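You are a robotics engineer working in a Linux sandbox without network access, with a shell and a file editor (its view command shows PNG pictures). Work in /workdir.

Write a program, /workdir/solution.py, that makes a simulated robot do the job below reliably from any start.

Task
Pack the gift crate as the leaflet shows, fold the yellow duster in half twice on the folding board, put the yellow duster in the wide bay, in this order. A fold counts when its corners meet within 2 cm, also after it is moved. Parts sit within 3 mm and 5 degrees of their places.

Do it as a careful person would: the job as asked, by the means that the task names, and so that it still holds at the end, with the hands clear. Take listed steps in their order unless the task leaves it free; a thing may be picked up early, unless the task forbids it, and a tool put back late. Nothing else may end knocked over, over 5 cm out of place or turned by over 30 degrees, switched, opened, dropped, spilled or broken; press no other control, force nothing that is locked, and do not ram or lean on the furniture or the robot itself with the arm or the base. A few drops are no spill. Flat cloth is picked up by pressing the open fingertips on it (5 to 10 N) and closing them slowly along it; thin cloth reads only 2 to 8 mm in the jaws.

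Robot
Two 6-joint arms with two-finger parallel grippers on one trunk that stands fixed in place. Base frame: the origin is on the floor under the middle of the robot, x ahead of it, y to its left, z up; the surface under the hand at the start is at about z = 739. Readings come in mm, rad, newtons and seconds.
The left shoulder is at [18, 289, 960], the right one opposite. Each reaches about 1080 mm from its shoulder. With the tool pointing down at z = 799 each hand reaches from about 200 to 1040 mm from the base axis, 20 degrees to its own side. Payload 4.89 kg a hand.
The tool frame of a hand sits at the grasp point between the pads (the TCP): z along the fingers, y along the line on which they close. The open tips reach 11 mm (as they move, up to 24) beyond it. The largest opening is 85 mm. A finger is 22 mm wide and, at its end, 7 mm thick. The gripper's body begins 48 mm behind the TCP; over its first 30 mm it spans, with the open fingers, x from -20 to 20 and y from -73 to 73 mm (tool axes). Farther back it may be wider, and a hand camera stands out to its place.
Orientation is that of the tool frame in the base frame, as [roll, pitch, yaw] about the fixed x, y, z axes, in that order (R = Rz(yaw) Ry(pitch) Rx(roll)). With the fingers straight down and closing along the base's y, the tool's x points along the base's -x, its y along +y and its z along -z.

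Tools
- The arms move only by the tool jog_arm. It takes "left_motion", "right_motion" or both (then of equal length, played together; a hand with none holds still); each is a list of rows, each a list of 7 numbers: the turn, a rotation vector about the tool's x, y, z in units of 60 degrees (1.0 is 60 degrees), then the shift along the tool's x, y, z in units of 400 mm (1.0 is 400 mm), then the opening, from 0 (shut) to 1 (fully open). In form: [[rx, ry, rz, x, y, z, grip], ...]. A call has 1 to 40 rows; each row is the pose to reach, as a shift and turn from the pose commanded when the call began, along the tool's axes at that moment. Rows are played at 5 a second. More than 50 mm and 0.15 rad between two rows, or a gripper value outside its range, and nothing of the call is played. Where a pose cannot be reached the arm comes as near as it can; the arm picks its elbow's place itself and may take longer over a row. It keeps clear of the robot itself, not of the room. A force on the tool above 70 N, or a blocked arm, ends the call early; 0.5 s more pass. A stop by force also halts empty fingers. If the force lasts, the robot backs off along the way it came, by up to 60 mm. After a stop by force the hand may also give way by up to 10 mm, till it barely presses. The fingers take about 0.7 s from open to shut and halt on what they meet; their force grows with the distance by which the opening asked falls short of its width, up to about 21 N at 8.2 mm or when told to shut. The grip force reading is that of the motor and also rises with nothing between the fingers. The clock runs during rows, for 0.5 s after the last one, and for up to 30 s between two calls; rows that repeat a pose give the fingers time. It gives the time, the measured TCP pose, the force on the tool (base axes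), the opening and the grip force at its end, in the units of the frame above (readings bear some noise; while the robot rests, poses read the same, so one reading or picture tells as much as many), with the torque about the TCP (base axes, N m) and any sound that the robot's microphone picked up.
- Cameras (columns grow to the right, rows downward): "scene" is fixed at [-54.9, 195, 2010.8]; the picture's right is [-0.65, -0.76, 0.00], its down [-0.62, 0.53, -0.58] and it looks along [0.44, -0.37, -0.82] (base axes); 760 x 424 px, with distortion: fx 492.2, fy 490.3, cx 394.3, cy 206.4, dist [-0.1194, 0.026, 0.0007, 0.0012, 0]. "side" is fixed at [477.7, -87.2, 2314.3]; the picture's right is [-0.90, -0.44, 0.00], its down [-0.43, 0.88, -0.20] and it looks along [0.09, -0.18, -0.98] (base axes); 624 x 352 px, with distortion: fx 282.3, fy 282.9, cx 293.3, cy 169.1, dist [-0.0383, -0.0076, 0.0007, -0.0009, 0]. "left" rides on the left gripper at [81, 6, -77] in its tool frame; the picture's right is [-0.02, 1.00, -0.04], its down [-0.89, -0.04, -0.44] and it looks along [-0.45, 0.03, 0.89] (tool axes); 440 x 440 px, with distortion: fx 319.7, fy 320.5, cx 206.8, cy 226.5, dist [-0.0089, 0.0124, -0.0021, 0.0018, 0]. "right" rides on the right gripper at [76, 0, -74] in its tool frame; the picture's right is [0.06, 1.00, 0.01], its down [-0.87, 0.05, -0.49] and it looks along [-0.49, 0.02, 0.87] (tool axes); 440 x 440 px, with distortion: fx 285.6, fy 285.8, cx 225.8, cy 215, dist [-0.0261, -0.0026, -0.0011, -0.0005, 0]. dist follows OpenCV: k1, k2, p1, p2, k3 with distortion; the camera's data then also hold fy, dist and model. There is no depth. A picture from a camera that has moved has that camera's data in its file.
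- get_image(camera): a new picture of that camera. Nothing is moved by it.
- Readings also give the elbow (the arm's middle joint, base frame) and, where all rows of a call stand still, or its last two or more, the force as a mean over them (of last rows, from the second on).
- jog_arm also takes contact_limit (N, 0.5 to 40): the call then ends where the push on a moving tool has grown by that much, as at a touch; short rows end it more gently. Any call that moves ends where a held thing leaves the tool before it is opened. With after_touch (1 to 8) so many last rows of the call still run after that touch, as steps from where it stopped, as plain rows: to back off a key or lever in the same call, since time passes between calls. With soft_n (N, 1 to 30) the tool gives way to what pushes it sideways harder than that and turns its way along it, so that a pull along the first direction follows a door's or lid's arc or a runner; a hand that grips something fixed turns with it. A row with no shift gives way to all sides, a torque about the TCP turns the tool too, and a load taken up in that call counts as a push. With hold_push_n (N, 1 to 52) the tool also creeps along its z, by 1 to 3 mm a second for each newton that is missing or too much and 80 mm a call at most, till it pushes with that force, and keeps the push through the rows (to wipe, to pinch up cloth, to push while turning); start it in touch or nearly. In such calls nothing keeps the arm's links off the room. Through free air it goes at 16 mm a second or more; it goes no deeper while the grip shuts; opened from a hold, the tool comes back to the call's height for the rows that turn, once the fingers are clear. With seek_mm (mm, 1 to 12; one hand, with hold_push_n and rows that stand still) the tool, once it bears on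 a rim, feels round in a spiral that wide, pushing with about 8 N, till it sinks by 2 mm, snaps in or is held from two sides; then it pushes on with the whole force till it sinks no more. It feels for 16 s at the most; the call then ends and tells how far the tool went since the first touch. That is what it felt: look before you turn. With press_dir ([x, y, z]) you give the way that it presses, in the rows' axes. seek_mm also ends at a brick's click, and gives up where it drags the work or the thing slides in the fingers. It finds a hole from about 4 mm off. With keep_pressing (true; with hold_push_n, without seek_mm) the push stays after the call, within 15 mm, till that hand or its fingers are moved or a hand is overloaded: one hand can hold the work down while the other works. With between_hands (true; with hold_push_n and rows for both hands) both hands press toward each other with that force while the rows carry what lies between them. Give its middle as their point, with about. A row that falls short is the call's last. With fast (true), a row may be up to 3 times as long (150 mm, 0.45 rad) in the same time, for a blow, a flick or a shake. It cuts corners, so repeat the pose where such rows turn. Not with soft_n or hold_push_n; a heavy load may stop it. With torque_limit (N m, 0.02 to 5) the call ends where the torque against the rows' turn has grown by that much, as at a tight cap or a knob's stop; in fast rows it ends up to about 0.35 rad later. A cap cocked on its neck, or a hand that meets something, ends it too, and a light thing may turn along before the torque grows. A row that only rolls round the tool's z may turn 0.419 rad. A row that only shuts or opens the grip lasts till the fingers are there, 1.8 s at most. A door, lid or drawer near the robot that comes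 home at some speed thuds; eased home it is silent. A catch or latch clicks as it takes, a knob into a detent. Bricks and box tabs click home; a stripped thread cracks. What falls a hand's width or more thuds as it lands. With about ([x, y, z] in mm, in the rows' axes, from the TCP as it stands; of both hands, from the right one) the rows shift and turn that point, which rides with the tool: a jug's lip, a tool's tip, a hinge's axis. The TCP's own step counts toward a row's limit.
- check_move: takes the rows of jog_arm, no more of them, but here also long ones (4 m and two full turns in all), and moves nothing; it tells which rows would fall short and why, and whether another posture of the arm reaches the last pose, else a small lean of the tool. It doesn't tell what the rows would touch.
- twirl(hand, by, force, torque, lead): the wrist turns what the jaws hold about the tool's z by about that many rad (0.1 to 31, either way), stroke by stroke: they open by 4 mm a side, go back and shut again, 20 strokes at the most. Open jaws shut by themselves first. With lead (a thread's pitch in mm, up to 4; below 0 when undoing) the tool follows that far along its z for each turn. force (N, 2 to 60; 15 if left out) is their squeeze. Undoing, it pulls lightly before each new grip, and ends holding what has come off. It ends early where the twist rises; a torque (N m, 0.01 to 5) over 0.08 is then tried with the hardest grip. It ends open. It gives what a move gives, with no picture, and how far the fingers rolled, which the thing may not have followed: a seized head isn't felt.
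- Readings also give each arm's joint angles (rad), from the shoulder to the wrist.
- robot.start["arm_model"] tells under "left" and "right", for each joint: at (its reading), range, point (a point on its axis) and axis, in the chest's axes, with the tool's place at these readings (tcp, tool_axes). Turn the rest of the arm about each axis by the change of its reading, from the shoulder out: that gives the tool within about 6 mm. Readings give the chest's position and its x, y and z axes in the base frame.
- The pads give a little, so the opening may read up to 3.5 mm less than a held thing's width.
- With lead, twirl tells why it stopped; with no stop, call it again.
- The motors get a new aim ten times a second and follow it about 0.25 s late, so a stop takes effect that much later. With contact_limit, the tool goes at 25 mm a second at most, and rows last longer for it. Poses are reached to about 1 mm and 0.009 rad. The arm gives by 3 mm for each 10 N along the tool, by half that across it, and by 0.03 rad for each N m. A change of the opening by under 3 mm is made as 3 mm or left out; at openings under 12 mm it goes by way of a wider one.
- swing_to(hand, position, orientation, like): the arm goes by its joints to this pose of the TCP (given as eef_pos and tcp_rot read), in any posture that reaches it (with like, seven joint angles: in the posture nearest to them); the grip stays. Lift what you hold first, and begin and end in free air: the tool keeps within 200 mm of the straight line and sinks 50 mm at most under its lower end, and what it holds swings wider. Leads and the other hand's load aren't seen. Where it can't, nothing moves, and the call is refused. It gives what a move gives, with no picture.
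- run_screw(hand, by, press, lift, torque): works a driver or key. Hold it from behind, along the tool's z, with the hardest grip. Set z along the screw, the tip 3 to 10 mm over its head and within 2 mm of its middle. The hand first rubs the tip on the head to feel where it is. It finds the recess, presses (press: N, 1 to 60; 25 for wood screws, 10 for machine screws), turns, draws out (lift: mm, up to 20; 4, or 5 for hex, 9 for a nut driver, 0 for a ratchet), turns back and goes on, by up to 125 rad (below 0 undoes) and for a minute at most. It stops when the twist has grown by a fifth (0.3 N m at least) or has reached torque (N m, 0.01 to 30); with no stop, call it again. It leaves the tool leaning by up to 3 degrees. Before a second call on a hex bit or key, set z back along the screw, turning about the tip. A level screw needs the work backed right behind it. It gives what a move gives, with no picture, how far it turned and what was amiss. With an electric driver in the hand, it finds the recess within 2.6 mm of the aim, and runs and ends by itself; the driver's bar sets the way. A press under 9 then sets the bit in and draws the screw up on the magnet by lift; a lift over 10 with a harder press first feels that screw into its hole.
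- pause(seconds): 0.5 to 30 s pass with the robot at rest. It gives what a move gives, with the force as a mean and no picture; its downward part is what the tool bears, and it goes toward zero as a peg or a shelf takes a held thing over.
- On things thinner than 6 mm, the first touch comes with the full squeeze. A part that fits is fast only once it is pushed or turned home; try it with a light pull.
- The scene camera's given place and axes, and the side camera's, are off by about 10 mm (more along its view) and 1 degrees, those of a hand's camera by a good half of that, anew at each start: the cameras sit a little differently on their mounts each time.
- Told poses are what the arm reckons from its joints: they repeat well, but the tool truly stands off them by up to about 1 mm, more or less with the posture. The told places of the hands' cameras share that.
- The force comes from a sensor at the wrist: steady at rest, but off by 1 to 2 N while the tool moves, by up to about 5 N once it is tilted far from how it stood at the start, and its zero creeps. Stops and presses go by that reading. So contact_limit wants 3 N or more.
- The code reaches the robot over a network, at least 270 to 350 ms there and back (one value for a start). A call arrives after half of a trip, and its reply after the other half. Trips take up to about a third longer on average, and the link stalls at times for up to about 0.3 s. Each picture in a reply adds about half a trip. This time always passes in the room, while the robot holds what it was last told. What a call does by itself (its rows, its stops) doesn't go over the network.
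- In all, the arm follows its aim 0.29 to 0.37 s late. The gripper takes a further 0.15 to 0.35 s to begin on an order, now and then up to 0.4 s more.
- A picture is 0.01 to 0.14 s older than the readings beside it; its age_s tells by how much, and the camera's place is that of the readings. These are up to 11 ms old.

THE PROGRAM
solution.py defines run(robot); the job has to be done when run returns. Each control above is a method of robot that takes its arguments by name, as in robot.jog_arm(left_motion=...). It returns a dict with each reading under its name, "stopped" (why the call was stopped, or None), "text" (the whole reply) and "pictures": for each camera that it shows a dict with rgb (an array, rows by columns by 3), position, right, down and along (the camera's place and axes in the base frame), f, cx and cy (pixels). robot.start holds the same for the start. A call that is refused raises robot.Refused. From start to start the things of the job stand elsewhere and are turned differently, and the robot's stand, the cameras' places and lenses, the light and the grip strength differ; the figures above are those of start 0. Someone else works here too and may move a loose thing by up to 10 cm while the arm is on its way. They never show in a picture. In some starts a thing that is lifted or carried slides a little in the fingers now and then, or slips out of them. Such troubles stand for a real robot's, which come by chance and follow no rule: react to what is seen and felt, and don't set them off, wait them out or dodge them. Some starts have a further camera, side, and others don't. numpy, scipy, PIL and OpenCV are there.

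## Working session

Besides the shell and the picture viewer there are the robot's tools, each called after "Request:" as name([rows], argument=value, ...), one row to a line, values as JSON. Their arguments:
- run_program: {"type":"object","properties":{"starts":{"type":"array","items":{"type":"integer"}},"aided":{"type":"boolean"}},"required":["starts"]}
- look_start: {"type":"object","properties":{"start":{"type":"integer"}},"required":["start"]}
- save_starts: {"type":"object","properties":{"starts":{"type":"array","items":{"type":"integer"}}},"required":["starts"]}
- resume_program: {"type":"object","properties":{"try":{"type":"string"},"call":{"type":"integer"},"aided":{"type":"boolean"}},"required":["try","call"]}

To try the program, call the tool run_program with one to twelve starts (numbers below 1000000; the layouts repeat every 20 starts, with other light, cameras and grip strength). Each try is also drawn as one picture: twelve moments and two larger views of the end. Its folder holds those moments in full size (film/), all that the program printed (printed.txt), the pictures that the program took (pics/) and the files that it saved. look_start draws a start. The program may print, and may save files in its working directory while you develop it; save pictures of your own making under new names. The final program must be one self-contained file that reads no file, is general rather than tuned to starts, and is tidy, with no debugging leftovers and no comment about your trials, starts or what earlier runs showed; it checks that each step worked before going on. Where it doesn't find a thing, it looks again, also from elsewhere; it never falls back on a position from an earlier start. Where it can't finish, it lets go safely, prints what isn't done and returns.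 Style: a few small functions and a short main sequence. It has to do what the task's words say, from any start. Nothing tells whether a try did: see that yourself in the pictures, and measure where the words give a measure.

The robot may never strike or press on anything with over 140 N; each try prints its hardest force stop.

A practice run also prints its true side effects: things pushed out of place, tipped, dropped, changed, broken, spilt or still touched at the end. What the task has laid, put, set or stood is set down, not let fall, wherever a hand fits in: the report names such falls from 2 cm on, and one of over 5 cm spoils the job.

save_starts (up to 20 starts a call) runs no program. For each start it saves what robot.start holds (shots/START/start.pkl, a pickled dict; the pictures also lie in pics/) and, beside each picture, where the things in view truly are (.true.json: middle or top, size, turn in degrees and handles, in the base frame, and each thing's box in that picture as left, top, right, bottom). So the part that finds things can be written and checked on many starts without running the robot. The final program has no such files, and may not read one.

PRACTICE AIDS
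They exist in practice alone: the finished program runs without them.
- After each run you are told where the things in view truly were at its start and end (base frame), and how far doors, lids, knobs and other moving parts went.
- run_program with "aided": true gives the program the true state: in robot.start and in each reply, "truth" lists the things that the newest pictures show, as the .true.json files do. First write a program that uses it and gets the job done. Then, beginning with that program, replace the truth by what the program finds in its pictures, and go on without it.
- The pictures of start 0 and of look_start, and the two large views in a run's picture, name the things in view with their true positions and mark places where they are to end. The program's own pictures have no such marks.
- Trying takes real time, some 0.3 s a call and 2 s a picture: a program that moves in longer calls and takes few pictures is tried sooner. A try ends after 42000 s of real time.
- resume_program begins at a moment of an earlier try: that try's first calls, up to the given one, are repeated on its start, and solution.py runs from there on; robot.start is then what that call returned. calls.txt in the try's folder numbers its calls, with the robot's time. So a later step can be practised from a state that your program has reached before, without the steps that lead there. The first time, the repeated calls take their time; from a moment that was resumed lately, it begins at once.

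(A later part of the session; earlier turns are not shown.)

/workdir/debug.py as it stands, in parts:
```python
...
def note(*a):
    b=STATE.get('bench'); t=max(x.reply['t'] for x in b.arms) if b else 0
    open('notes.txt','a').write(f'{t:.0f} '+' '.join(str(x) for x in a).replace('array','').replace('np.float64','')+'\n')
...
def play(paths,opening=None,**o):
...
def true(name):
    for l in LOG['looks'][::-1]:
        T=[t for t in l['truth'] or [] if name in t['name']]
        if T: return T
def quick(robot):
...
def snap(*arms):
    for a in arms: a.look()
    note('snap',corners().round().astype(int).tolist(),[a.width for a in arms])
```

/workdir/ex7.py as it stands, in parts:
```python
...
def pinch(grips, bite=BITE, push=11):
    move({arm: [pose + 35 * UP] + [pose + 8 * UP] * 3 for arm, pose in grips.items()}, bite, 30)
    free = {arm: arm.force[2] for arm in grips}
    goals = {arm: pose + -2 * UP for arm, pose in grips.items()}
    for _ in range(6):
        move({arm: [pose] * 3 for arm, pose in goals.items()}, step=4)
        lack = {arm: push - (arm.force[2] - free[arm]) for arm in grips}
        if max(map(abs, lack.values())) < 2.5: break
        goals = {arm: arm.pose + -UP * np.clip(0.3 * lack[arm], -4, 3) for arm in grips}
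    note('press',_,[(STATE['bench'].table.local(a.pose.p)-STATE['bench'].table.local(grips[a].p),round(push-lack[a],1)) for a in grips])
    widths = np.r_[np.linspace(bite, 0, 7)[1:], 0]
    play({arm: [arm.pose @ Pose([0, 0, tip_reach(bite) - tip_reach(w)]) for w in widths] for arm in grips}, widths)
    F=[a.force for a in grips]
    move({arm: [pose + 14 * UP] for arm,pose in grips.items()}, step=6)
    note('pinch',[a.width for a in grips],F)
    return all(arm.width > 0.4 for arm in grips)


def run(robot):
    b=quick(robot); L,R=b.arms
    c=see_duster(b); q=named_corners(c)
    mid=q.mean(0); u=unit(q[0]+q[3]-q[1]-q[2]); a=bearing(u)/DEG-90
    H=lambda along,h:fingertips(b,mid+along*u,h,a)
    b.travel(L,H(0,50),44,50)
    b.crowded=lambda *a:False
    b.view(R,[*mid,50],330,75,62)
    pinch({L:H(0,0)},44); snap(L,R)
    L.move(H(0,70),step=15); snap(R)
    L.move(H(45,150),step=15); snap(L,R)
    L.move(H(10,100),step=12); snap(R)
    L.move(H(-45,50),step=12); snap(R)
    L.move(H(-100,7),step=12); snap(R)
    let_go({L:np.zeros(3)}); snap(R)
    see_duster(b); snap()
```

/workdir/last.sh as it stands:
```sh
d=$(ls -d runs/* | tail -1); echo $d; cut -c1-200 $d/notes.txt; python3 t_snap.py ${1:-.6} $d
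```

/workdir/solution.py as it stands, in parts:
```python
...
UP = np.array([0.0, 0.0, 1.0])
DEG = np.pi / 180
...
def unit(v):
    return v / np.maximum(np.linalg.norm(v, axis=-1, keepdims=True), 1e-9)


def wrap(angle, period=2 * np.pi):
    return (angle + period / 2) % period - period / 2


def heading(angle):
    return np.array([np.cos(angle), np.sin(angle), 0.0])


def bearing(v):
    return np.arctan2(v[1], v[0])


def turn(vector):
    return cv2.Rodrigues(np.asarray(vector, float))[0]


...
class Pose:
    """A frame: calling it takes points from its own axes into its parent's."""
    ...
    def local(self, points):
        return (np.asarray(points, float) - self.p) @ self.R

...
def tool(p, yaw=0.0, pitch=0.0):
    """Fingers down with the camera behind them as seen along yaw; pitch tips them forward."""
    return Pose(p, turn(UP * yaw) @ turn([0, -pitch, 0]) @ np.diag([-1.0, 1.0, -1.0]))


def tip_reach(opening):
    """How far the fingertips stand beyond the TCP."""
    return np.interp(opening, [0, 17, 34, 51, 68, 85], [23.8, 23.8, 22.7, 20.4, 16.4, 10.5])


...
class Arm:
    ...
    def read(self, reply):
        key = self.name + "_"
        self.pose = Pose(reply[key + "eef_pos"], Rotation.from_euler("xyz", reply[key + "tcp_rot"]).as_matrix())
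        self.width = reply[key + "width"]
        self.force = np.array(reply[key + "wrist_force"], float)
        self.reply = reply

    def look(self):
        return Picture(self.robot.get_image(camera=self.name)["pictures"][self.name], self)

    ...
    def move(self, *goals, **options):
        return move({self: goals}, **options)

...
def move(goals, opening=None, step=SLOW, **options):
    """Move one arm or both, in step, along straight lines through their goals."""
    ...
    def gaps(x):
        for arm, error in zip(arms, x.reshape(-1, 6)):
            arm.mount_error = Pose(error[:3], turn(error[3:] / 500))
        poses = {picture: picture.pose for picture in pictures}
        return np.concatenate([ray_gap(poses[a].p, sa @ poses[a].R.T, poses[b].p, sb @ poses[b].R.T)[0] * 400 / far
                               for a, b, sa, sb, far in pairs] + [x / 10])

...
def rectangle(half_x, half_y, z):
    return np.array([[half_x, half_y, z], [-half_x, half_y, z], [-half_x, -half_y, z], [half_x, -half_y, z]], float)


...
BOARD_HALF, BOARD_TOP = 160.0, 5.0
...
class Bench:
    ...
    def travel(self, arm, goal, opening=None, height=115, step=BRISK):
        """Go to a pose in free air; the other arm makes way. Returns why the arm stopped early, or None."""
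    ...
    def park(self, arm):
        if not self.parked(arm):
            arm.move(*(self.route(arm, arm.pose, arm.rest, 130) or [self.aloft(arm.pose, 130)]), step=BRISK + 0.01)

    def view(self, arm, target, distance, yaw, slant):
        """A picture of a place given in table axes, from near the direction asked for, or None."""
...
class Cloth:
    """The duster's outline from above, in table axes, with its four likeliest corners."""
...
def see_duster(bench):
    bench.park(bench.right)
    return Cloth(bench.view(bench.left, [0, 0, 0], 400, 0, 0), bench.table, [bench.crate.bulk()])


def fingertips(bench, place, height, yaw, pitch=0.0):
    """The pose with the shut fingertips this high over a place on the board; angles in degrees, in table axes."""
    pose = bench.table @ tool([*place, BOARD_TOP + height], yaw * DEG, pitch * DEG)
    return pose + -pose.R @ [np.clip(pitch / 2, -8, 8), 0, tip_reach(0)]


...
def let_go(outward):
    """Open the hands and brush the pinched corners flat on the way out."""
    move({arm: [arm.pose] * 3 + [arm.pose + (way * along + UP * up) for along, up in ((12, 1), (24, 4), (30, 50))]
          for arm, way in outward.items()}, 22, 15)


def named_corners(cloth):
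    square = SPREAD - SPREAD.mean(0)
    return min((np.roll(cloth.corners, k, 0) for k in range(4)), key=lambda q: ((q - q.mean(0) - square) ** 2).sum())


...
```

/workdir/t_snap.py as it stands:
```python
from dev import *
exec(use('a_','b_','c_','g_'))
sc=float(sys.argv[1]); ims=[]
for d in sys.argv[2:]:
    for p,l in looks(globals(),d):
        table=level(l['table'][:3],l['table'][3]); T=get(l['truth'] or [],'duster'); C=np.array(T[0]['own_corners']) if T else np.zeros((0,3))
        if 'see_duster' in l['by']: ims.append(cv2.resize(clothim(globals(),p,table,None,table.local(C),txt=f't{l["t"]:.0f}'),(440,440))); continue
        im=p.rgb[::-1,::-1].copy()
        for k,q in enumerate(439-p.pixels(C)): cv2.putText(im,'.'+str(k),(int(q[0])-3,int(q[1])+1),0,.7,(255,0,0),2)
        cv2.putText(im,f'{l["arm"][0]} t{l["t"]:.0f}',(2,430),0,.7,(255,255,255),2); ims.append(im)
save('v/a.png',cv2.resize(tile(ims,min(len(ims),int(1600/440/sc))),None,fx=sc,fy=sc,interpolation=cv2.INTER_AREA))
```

```bash
cd /workdir && sh last.sh
```

```text
runs/012_start12
214 press 1 [(([-0.41,  0.13, -1.  ]), (10.5))]
219 pinch [1.6] [([0.8, 0.9, 5.7])]
219 snap [[96, 2, 8], [106, -17, 14], [-135, -31, 5], [-120, -22, 16]] [1.6, 85.1]
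222 snap [[39, 11, 5], [103, -22, 19], [-135, -31, 5], [-67, -4, 11]] [85.1]
225 snap [[42, -6, 45], [104, -71, 15], [-30, -130, 5], [10, -20, 41]] [1.6, 85.1]
228 snap [[33, -11, 5], [101, -75, 19], [-31, -131, 5], [-9, -24, 5]] [85.1]
232 snap [[33, -11, 5], [98, -83, 19], [-31, -131, 5], [-5, -22, 5]] [85.1]
234 snap [[1, -9, 7], [67, -117, 16], [-32, -136, 5], [-1, -31, 5]] [85.1]
238 snap [[1, -8, 7], [66, -116, 17], [-32, -136, 5], [0, -31, 6]] [85.1]
244 snap [[1, -8, 7], [66, -116, 17], [-32, -136, 5], [0, -31, 6]] []
```

```bash
cd /workdir && python3 - <<'E'
s=open('ex7.py').read(); s=s[:s.index('def run')].replace("    note('press'","    0 and note('press'").replace("    note('pinch'","    STATE['F']=F; 0 and note('pinch'")+'''
def run(robot):
    b=quick(robot); L,R=b.arms
    c=see_duster(b)
    def C():
        T=[t for t in L.reply.get('truth') or [] if 'duster' in t['name']]
        return b.table.local(T[0]['own_corners'])[:,:2]
    b.travel(L,fingertips(b,[0,-40],50,-90),44,50)
    for t,inset,w,f,pitch in ((.5,16,44,25,0),(.3,16,44,4,0),(.7,16,70,12,0),(.5,16,70,30,0),(.3,6,44,12,0),(.7,60,70,25,0),(.4,14,50,12,25),(.5,105,44,12,0)):
        q=C(); a0,a1=(q[0]+q[1])/2,(q[2]+q[3])/2; u=unit(a0-a1); v=np.array([u[1],-u[0]])
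        pose=fingertips(b,a0+t*(a1-a0)+(inset+5)*v,tip_reach(w)-tip_reach(38),bearing(v)/DEG,pitch)
        pinch({L:pose},w,f); d=((C()-q)@u).round(); w1=L.width; L.look()
        pose=fingertips(b,a0+t*(a1-a0)+(inset+5)*v,0,bearing(v)/DEG,pitch)
        L.move(pose,step=6); ws=np.linspace(0,w+4,5)[1:]
        L.play([L.pose@Pose([0,0,tip_reach(0)-tip_reach(x)]) for x in ws],ws); L.move(pose+30*UP)
        note((t,inset,w,f,pitch),'w',w1,STATE['F'],'top',d[[0,3]],'bottom',d[[1,2]],'after',((C()-q)@u).round())
    see_duster(b); snap()
'''
open('ex7.py','w').write(s)
E
cat src/*.py debug.py ex7.py > solution.py
```

```text
(no output)
```

Request:
resume_program(try="011_start12", call=110, aided=true)

```text
start 12: the program ran to its end; ended at 380 s after 88 calls; force stops 0; side effects: none; picture: runs/013_start12/film.png
truly, at the start (base frame, mm): long pale divider middle [787.0, -36.0, 762.0], turned -83.0 degrees; short dark divider middle [718.0, -39.0, 762.0], turned -82.0 degrees; long pale divider middle [821.0, -24.0, 762.0], turned -82.0 degrees; short dark divider middle [752.0, -34.0, 762.0], turned -82.0 degrees; name board middle [686.0, -59.0, 762.0], turned -80.0 degrees; feed bottle middle [648.0, -156.0, 781.0], turned -92.0 degrees; twine spool middle [552.0, -135.0, 769.0], turned 79.0 degrees; oil bottle middle [441.0, 40.0, 781.0], turned -143.0 degrees; seedling pot middle [507.0, -2.0, 769.0], turned -78.0 degrees; wax jar middle [622.0, 29.0, 768.0], turned 40.0 degrees; seedling pot middle [628.0, -66.0, 769.0], turned 106.0 degrees; yellow duster middle [552.0, 407.0, 759.0], its own corners [[613.0, 500.0, 759.0], [636.0, 434.0, 754.0], [448.0, 333.0, 742.0], [559.0, 476.0, 753.0]], 29% lying open; folding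 board top [577.0, 456.0, 742.0], turned -82.0 degrees; wide bay top [535.0, 164.0, 742.0], turned -90.0 degrees; gift crate middle [595.0, 164.0, 761.0], turned -90.0 degrees; leaflet middle [950.0, 227.0, 863.0], turned -75.0 degrees
truly, at the end (base frame, mm): long pale divider middle [787.0, -36.0, 762.0], turned -83.0 degrees; short dark divider middle [718.0, -39.0, 762.0], turned -82.0 degrees; long pale divider middle [821.0, -24.0, 762.0], turned -82.0 degrees; short dark divider middle [752.0, -34.0, 762.0], turned -82.0 degrees; name board middle [686.0, -59.0, 762.0], turned -80.0 degrees; feed bottle middle [648.0, -156.0, 781.0], turned -92.0 degrees; twine spool middle [552.0, -135.0, 769.0], turned 79.0 degrees; oil bottle middle [441.0, 40.0, 781.0], turned -143.0 degrees; seedling pot middle [507.0, -2.0, 769.0], turned -78.0 degrees; wax jar middle [622.0, 29.0, 768.0], turned 40.0 degrees; seedling pot middle [628.0, -66.0, 769.0], turned 106.0 degrees; yellow duster middle [571.0, 390.0, 747.0], its own corners [[629.0, 489.0, 742.0], [651.0, 472.0, 750.0], [471.0, 440.0, 742.0], [478.0, 444.0, 750.0]], 41% lying open; folding board top [577.0, 456.0, 742.0], turned -82.0 degrees; wide bay top [535.0, 164.0, 742.0], turned -90.0 degrees; gift crate middle [595.0, 164.0, 761.0], turned -90.0 degrees; leaflet middle [950.0, 227.0, 863.0], turned -75.0 degrees
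```

```bash
cd /workdir && sh last.sh .7
```

```text
runs/013_start12
222 !! left None [-0.78 -0.3  -9.29] pinch run
228 (0.5, 16, 44, 25, 0) w 2.4 [([ 2.9,  0.5, 10.6])] top [-26.  21.] bottom [-20.  19.] after [-8. -8.  2. -0.]
243 (0.3, 16, 44, 4, 0) w 1.9 [([-1. , -0.2,  5.2])] top [-36.  16.] bottom [-5.  1.] after [-1.  2.  1. 16.]
264 (0.7, 16, 70, 12, 0) w 3.2 [([-6.3, -1.6, 30.6])] top [-11.  31.] bottom [-11.  32.] after [-12. -10.  13.   5.]
277 !! left None [-1.8  -0.6  -7.08] pinch run
287 !! left None [ 1.44 -0.07 10.51] run <module>
296 !! left stopped in row 1 (left hand): the held thing left the tool; the commanded pose is now the measured one [-0.73 -0.06 -2.5 ] move run
296 (0.5, 16, 70, 30, 0) w 3.5 [([-2.6, -2.7, 33.5])] top [-51.  42.] bottom [-43.  44.] after [-25. -25.  19.  13.]
314 (0.3, 6, 44, 12, 0) w 1.6 [([ 0.7,  0.8, 11.2])] top [-20.  -3.] bottom [-16.   0.] after [ 9.  5.  0. -2.]
341 !! left stopped in row 1 (left hand): the held thing left the tool; the commanded pose is now the measured one [-0.36 -0.04 -3.7 ] move run
341 (0.7, 60, 70, 25, 0) w 2.9 [([ 4.2,  0.5, 27.9])] top [-35.  22.] bottom [-28.  32.] after [-15.  -8.   4.   8.]
359 (0.4, 14, 50, 12, 25) w 1.9 [([ 4.4, -0.6, 16. ])] top [-35.   1.] bottom [-26.   1.] after [-2. -1.  1.  2.]
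376 (0.5, 105, 44, 12, 0) w 2.4 [([-0.3,  1.3, 10.1])] top [-20.  -2.] bottom [-2. -2.] after [-9.  7. -6. -5.]
379 snap [[56, 25, 5], [76, 6, 13], [-107, -1, 5], [-100, 2, 13]] []
```

```bash
cd /workdir
python3 - <<'E'
s=open('ex7.py').read(); s=s[:s.index('def run')].replace("0 and note","note").replace("max(map(abs, lack.values())) < 2.5","max(map(abs, lack.values())) < .2*push").replace("-4, 3)","-4, 6)")+'''
def run(robot):
    b=quick(robot); L,R=b.arms
    c=see_duster(b); q=named_corners(c)
    u=unit(q[0]+q[3]-q[1]-q[2]); v=np.array([-u[1],u[0]]); mid=q.mean(0)+4*u+10*v;  a=bearing(u)/DEG-90
    H=lambda along,h:fingertips(b,mid+along*u,h,a)
    b.travel(L,H(0,50),56,50)
    b.crowded=lambda *a:False
    b.view(R,[*mid,50],330,75,62)
    pinch({L:H(0,-3)},56,28); snap(L,R)
    L.move(H(0,70),step=15); snap(R)
    L.move(H(45,150),step=15); snap(L,R)
    L.move(H(10,100),step=12); snap(L)
    L.move(H(-45,50),step=12); snap(L)
    L.move(H(-100,7),step=12); snap(L,R)
    let_go({L:np.zeros(3)}); snap(R)
    see_duster(b); snap()
'''
open('ex7.py','w').write(s)
E
cat src/*.py debug.py ex7.py > solution.py
```

```text
(no output)
```

Request:
resume_program(try="011_start12", call=110, aided=true)

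```text
start 12: the program ran to its end; ended at 249 s after 32 calls; force stops 0; side effects: none; picture: runs/014_start12/film.png
truly, at the start (base frame, mm): long pale divider middle [787.0, -36.0, 762.0], turned -83.0 degrees; short dark divider middle [718.0, -39.0, 762.0], turned -82.0 degrees; long pale divider middle [821.0, -24.0, 762.0], turned -82.0 degrees; short dark divider middle [752.0, -34.0, 762.0], turned -82.0 degrees; name board middle [686.0, -59.0, 762.0], turned -80.0 degrees; feed bottle middle [648.0, -156.0, 781.0], turned -92.0 degrees; twine spool middle [552.0, -135.0, 769.0], turned 79.0 degrees; oil bottle middle [441.0, 40.0, 781.0], turned -143.0 degrees; seedling pot middle [507.0, -2.0, 769.0], turned -78.0 degrees; wax jar middle [622.0, 29.0, 768.0], turned 40.0 degrees; seedling pot middle [628.0, -66.0, 769.0], turned 106.0 degrees; yellow duster middle [552.0, 407.0, 759.0], its own corners [[613.0, 500.0, 759.0], [636.0, 434.0, 754.0], [448.0, 333.0, 742.0], [559.0, 476.0, 753.0]], 29% lying open; folding board top [577.0, 456.0, 742.0], turned -82.0 degrees; wide bay top [535.0, 164.0, 742.0], turned -90.0 degrees; gift crate middle [595.0, 164.0, 761.0], turned -90.0 degrees; leaflet middle [950.0, 227.0, 863.0], turned -75.0 degrees
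truly, at the end (base frame, mm): long pale divider middle [787.0, -36.0, 762.0], turned -83.0 degrees; short dark divider middle [718.0, -39.0, 762.0], turned -82.0 degrees; long pale divider middle [821.0, -24.0, 762.0], turned -82.0 degrees; short dark divider middle [752.0, -34.0, 762.0], turned -82.0 degrees; name board middle [686.0, -59.0, 762.0], turned -80.0 degrees; feed bottle middle [648.0, -156.0, 781.0], turned -92.0 degrees; twine spool middle [552.0, -135.0, 769.0], turned 79.0 degrees; oil bottle middle [441.0, 40.0, 781.0], turned -143.0 degrees; seedling pot middle [507.0, -2.0, 769.0], turned -78.0 degrees; wax jar middle [622.0, 29.0, 768.0], turned 40.0 degrees; seedling pot middle [628.0, -66.0, 769.0], turned 106.0 degrees; yellow duster middle [530.0, 375.0, 752.0], its own corners [[566.0, 457.0, 742.0], [570.0, 435.0, 749.0], [546.0, 435.0, 743.0], [544.0, 443.0, 742.0]], 23% lying open; folding board top [577.0, 456.0, 742.0], turned -82.0 degrees; wide bay top [535.0, 164.0, 742.0], turned -90.0 degrees; gift crate middle [595.0, 164.0, 761.0], turned -90.0 degrees; leaflet middle [950.0, 227.0, 863.0], turned -75.0 degrees
```

```bash
cd /workdir && sh last.sh .6
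```

```text
runs/014_start12
217 press 2 [(([ 1.87, -0.18, -0.6 ]), (27.1))]
223 !! left None [-2.73 -0.51 -9.6 ] pinch run
223 pinch [2.4] [([ 3.1,  1.7, 28. ])]
223 snap [[85, -3, 10], [82, -19, 14], [-128, -25, 5], [-114, -14, 17]] [2.4, 85.1]
226 snap [[52, 2, 5], [38, -18, 19], [-96, -20, 5], [-73, -6, 6]] [85.1]
229 snap [[72, -3, 70], [56, -25, 64], [31, -19, 22], [29, -6, 50]] [2.4, 85.1]
232 snap [[46, -3, 23], [43, -26, 21], [7, -17, 5], [-7, -10, 5]] [2.4]
235 snap [[25, 1, 5], [26, -22, 9], [-1, -19, 5], [-6, -9, 5]] [2.4]
238 snap [[-18, 1, 6], [-16, -20, 14], [-36, -17, 6], [-35, -9, 5]] [2.4, 85.1]
242 snap [[-11, 3, 5], [-10, -20, 12], [-34, -16, 6], [-34, -8, 5]] [85.1]
248 snap [[-11, 3, 5], [-10, -20, 12], [-34, -16, 6], [-34, -8, 5]] []
```

View /workdir/v/a.png

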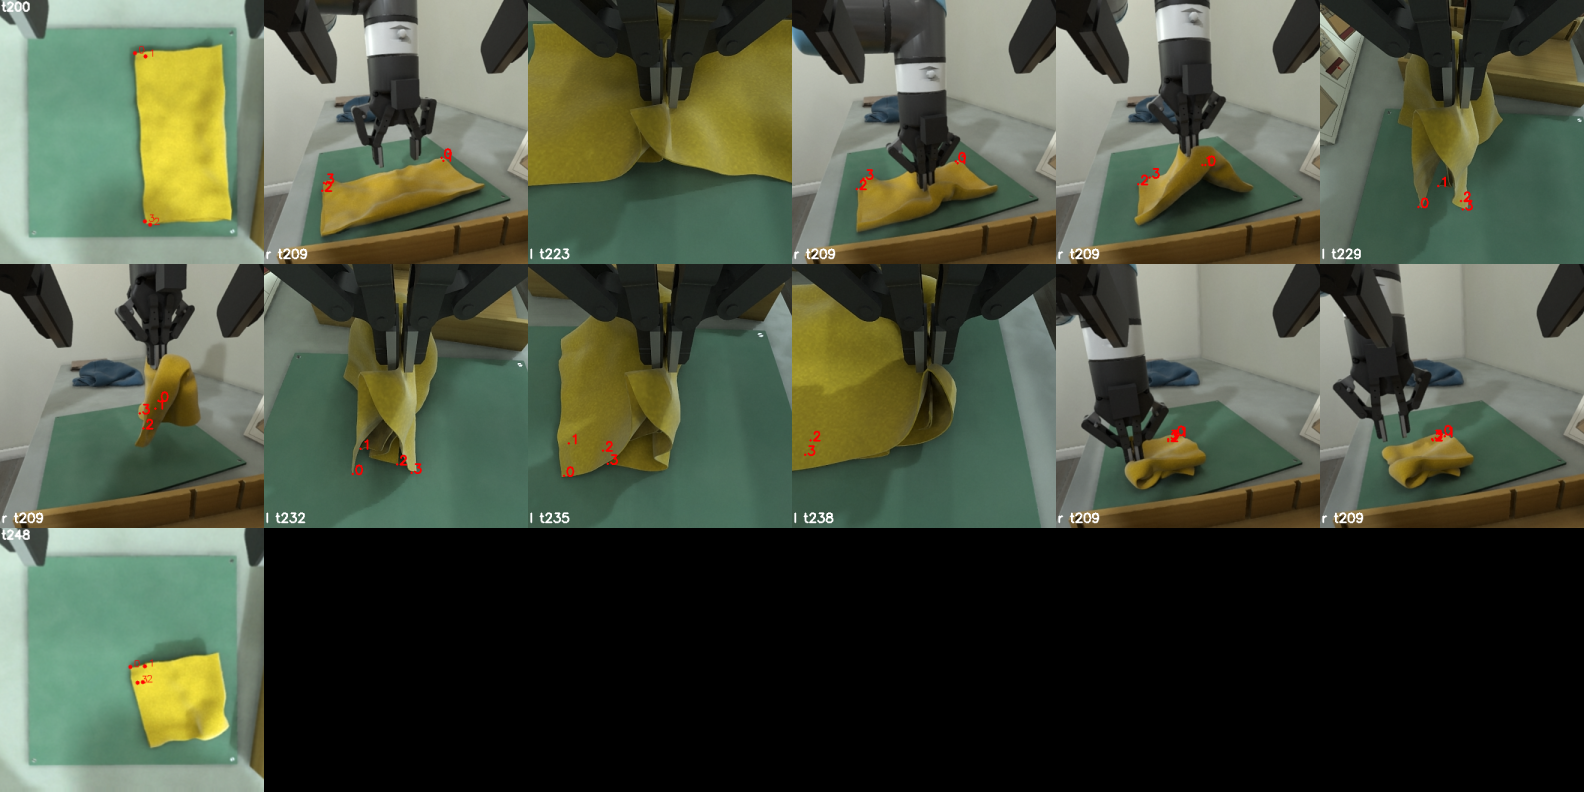

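```bash
cd /workdir
cp src/h_cloth.py old_h_cloth.py; cat > src/h_cloth.py <<'E'


# ---------------------------------------------------------------- spreading and folding the duster

DUSTER = 250.0
SPREAD = rectangle(DUSTER / 2, DUSTER / 2, 0)[:, :2] + [-15, 0]  # where its corners go, in table axes
FAR_LEFT, NEAR_LEFT, NEAR_RIGHT, FAR_RIGHT = range(4)
BITE = 38.0


def see_duster(bench):
    bench.park(bench.right)
    return Cloth(bench.view(bench.left, [0, 0, 0], 400, 0, 0), bench.table, [bench.crate.bulk()])


def fingertips(bench, place, height, yaw, pitch=0.0, roll=0.0):
    """The pose with the shut fingertips this high over a place on the board; angles in degrees, in table axes."""
    pose = bench.table @ tool([*place, BOARD_TOP + height], yaw * DEG, pitch * DEG)
    pose = Pose(pose.p, turn(bench.table.R @ heading(yaw * DEG) * roll * DEG) @ pose.R)
    return pose + -pose.R @ [np.clip(pitch / 2, -8, 8), 0, tip_reach(0)]


def press(grips, push):
    """Set the fingertips down and load them to about this many newtons."""
    move({arm: [pose + 8 * UP] * 3 for arm, pose in grips.items()}, step=20)
    free = {arm: arm.force[2] for arm in grips}
    goals = {arm: pose + UP * (tip_reach(arm.opening) - tip_reach(0) + 1 - 0.25 * push) for arm, pose in grips.items()}
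    for _ in range(6):
        move({arm: [pose] * 3 for arm, pose in goals.items()}, step=5)
        lack = {arm: push - (arm.force[2] - free[arm]) for arm in grips}
        if max(map(abs, lack.values())) < 1.5 + 0.12 * push:
            break
        goals = {arm: arm.pose + -UP * np.clip(0.33 * lack[arm], -4, 5) for arm in grips}


def slide_fingers(arms, opening):
    """Open or shut the fingers slowly, with their tips staying at one height."""
    start = next(iter(arms)).opening
    widths = np.linspace(start, opening, 1 + int(np.ceil(abs(opening - start) / 8)))[1:]
    play({arm: [arm.pose @ Pose([0, 0, tip_reach(start) - tip_reach(w)]) for w in widths] for arm in arms}, widths)


def pinch(grips, push):
    """Press the open fingertips on the cloth and shut them along it. Tells whether each hand got some."""
    press(grips, push)
    slide_fingers(grips, 0)
    move({arm: [arm.pose + UP * (10 + 0.33 * push)] for arm in grips}, step=8)
    return all(arm.width > 0.4 for arm in grips)


def let_go(arms, opening=BITE + 4):
    move({arm: [arm.pose] for arm in arms}, opening)
    move({arm: [arm.pose + 50 * UP] for arm in arms}, step=25)


def named_corners(cloth):
    square = SPREAD - SPREAD.mean(0)
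    return min((np.roll(cloth.corners, k, 0) for k in range(4)), key=lambda q: ((q - q.mean(0) - square) ** 2).sum())


def handy_yaw(way):
    """A yaw along this line, in degrees, that keeps the left hand's camera away from the crate."""
    return wrap(bearing(way) / DEG + 40, 180) - 40


def drag(bench, place, yaw, stops, push=5):
    """Pinch the duster with the left hand and take it through stops of place, height and yaw."""
    arm, grip = bench.left, fingertips(bench, place, 0, yaw)
    bench.travel(arm, grip + 60 * UP, BITE, 60)
    if pinch({arm: grip}, push):
        arm.move(*[fingertips(bench, *stop) for stop in stops], step=25)
    note("drag", place.round(), arm.width)
    let_go([arm])


def pull_corner(bench, cloth, which, height=45, back=0):
    """Drag a corner of the heap out to its place."""
    tip = named_corners(cloth)[which]
    near = cloth.outline[np.linalg.norm(cloth.outline - tip, axis=1) < 35]
    inward = unit(unit(near.mean(0) - tip) + 0.5 * unit(cloth.middle - tip))
    out = unit(SPREAD[which] - SPREAD.mean(0))
    yaw = handy_yaw([-inward[1], inward[0]])
    end_yaw = yaw + np.clip(wrap(bearing(-out) - bearing(inward)) / DEG, -30, 30)
    place, goal = tip + 26 * inward, SPREAD[which] - 34 * out
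    stops = [(goal + 20 * out, height, end_yaw), (goal + 20 * out, 55, end_yaw)] if back else [(goal - 25 * out, 40, end_yaw)]
    drag(bench, place, yaw, [(place, height, yaw), *stops, (goal - back * out, 3, end_yaw)])


def free_edge(bench, cloth, which, share, inset, height):
    """Lift an edge till what is tucked under it drops, and lay it down inward so that this comes to lie outside."""
    a, b = named_corners(cloth)[[which, (which + 1) % 4]]
    along = unit(b - a)
    inward = np.array([-along[1], along[0]])
    place, yaw = a + share * (b - a) + inset * inward, handy_yaw(along if inset > 20 else inward)
    out = place - inward * (place @ inward + 150)
    drag(bench, place, yaw, [(place, 50, yaw), (out, height, yaw), (out, inset + 50, yaw), (out + inward * (inset + 55), 10, yaw)])
E
cat > ex9.py <<'E'

def run(robot):
    b=quick(robot); L,R=b.arms; V=STATE['s']%3
    cloth=see_duster(b); waiting=[0,1,2,3]; tried=0
    for n in range(11):
        q=named_corners(cloth); sides=np.linalg.norm(np.roll(q,-1,0)-q,axis=1); gaps=np.linalg.norm(q-SPREAD,axis=1)
        note(n,cloth.area,true('duster')[0]['lies_open'],sides.round(),gaps.round())
        if cloth.area>59500 and sides.min()>235: break
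        far=[k for k in waiting if gaps[k]>50]
        if far:
            k=max(far,key=lambda k:gaps[k]); waiting.remove(k); pull_corner(b,cloth,k)
        else:
            e=[2,0][tried%2] if sides[[0,2]].sum()>sides[[1,3]].sum() else [1,3][tried%2]
            if V==0: pull_corner(b,cloth,[2,1,3,0][tried%4],110,30)
            elif V==1: free_edge(b,cloth,e,.5,14,120)
            else: free_edge(b,cloth,e,.35 if e==2 else .65,65,130)
            tried+=1; waiting=[0,1,2,3]; note('free',e)
        cloth=see_duster(b)
E
cat src/*.py debug.py ex9.py > solution.py
```

```text
(no output)
```

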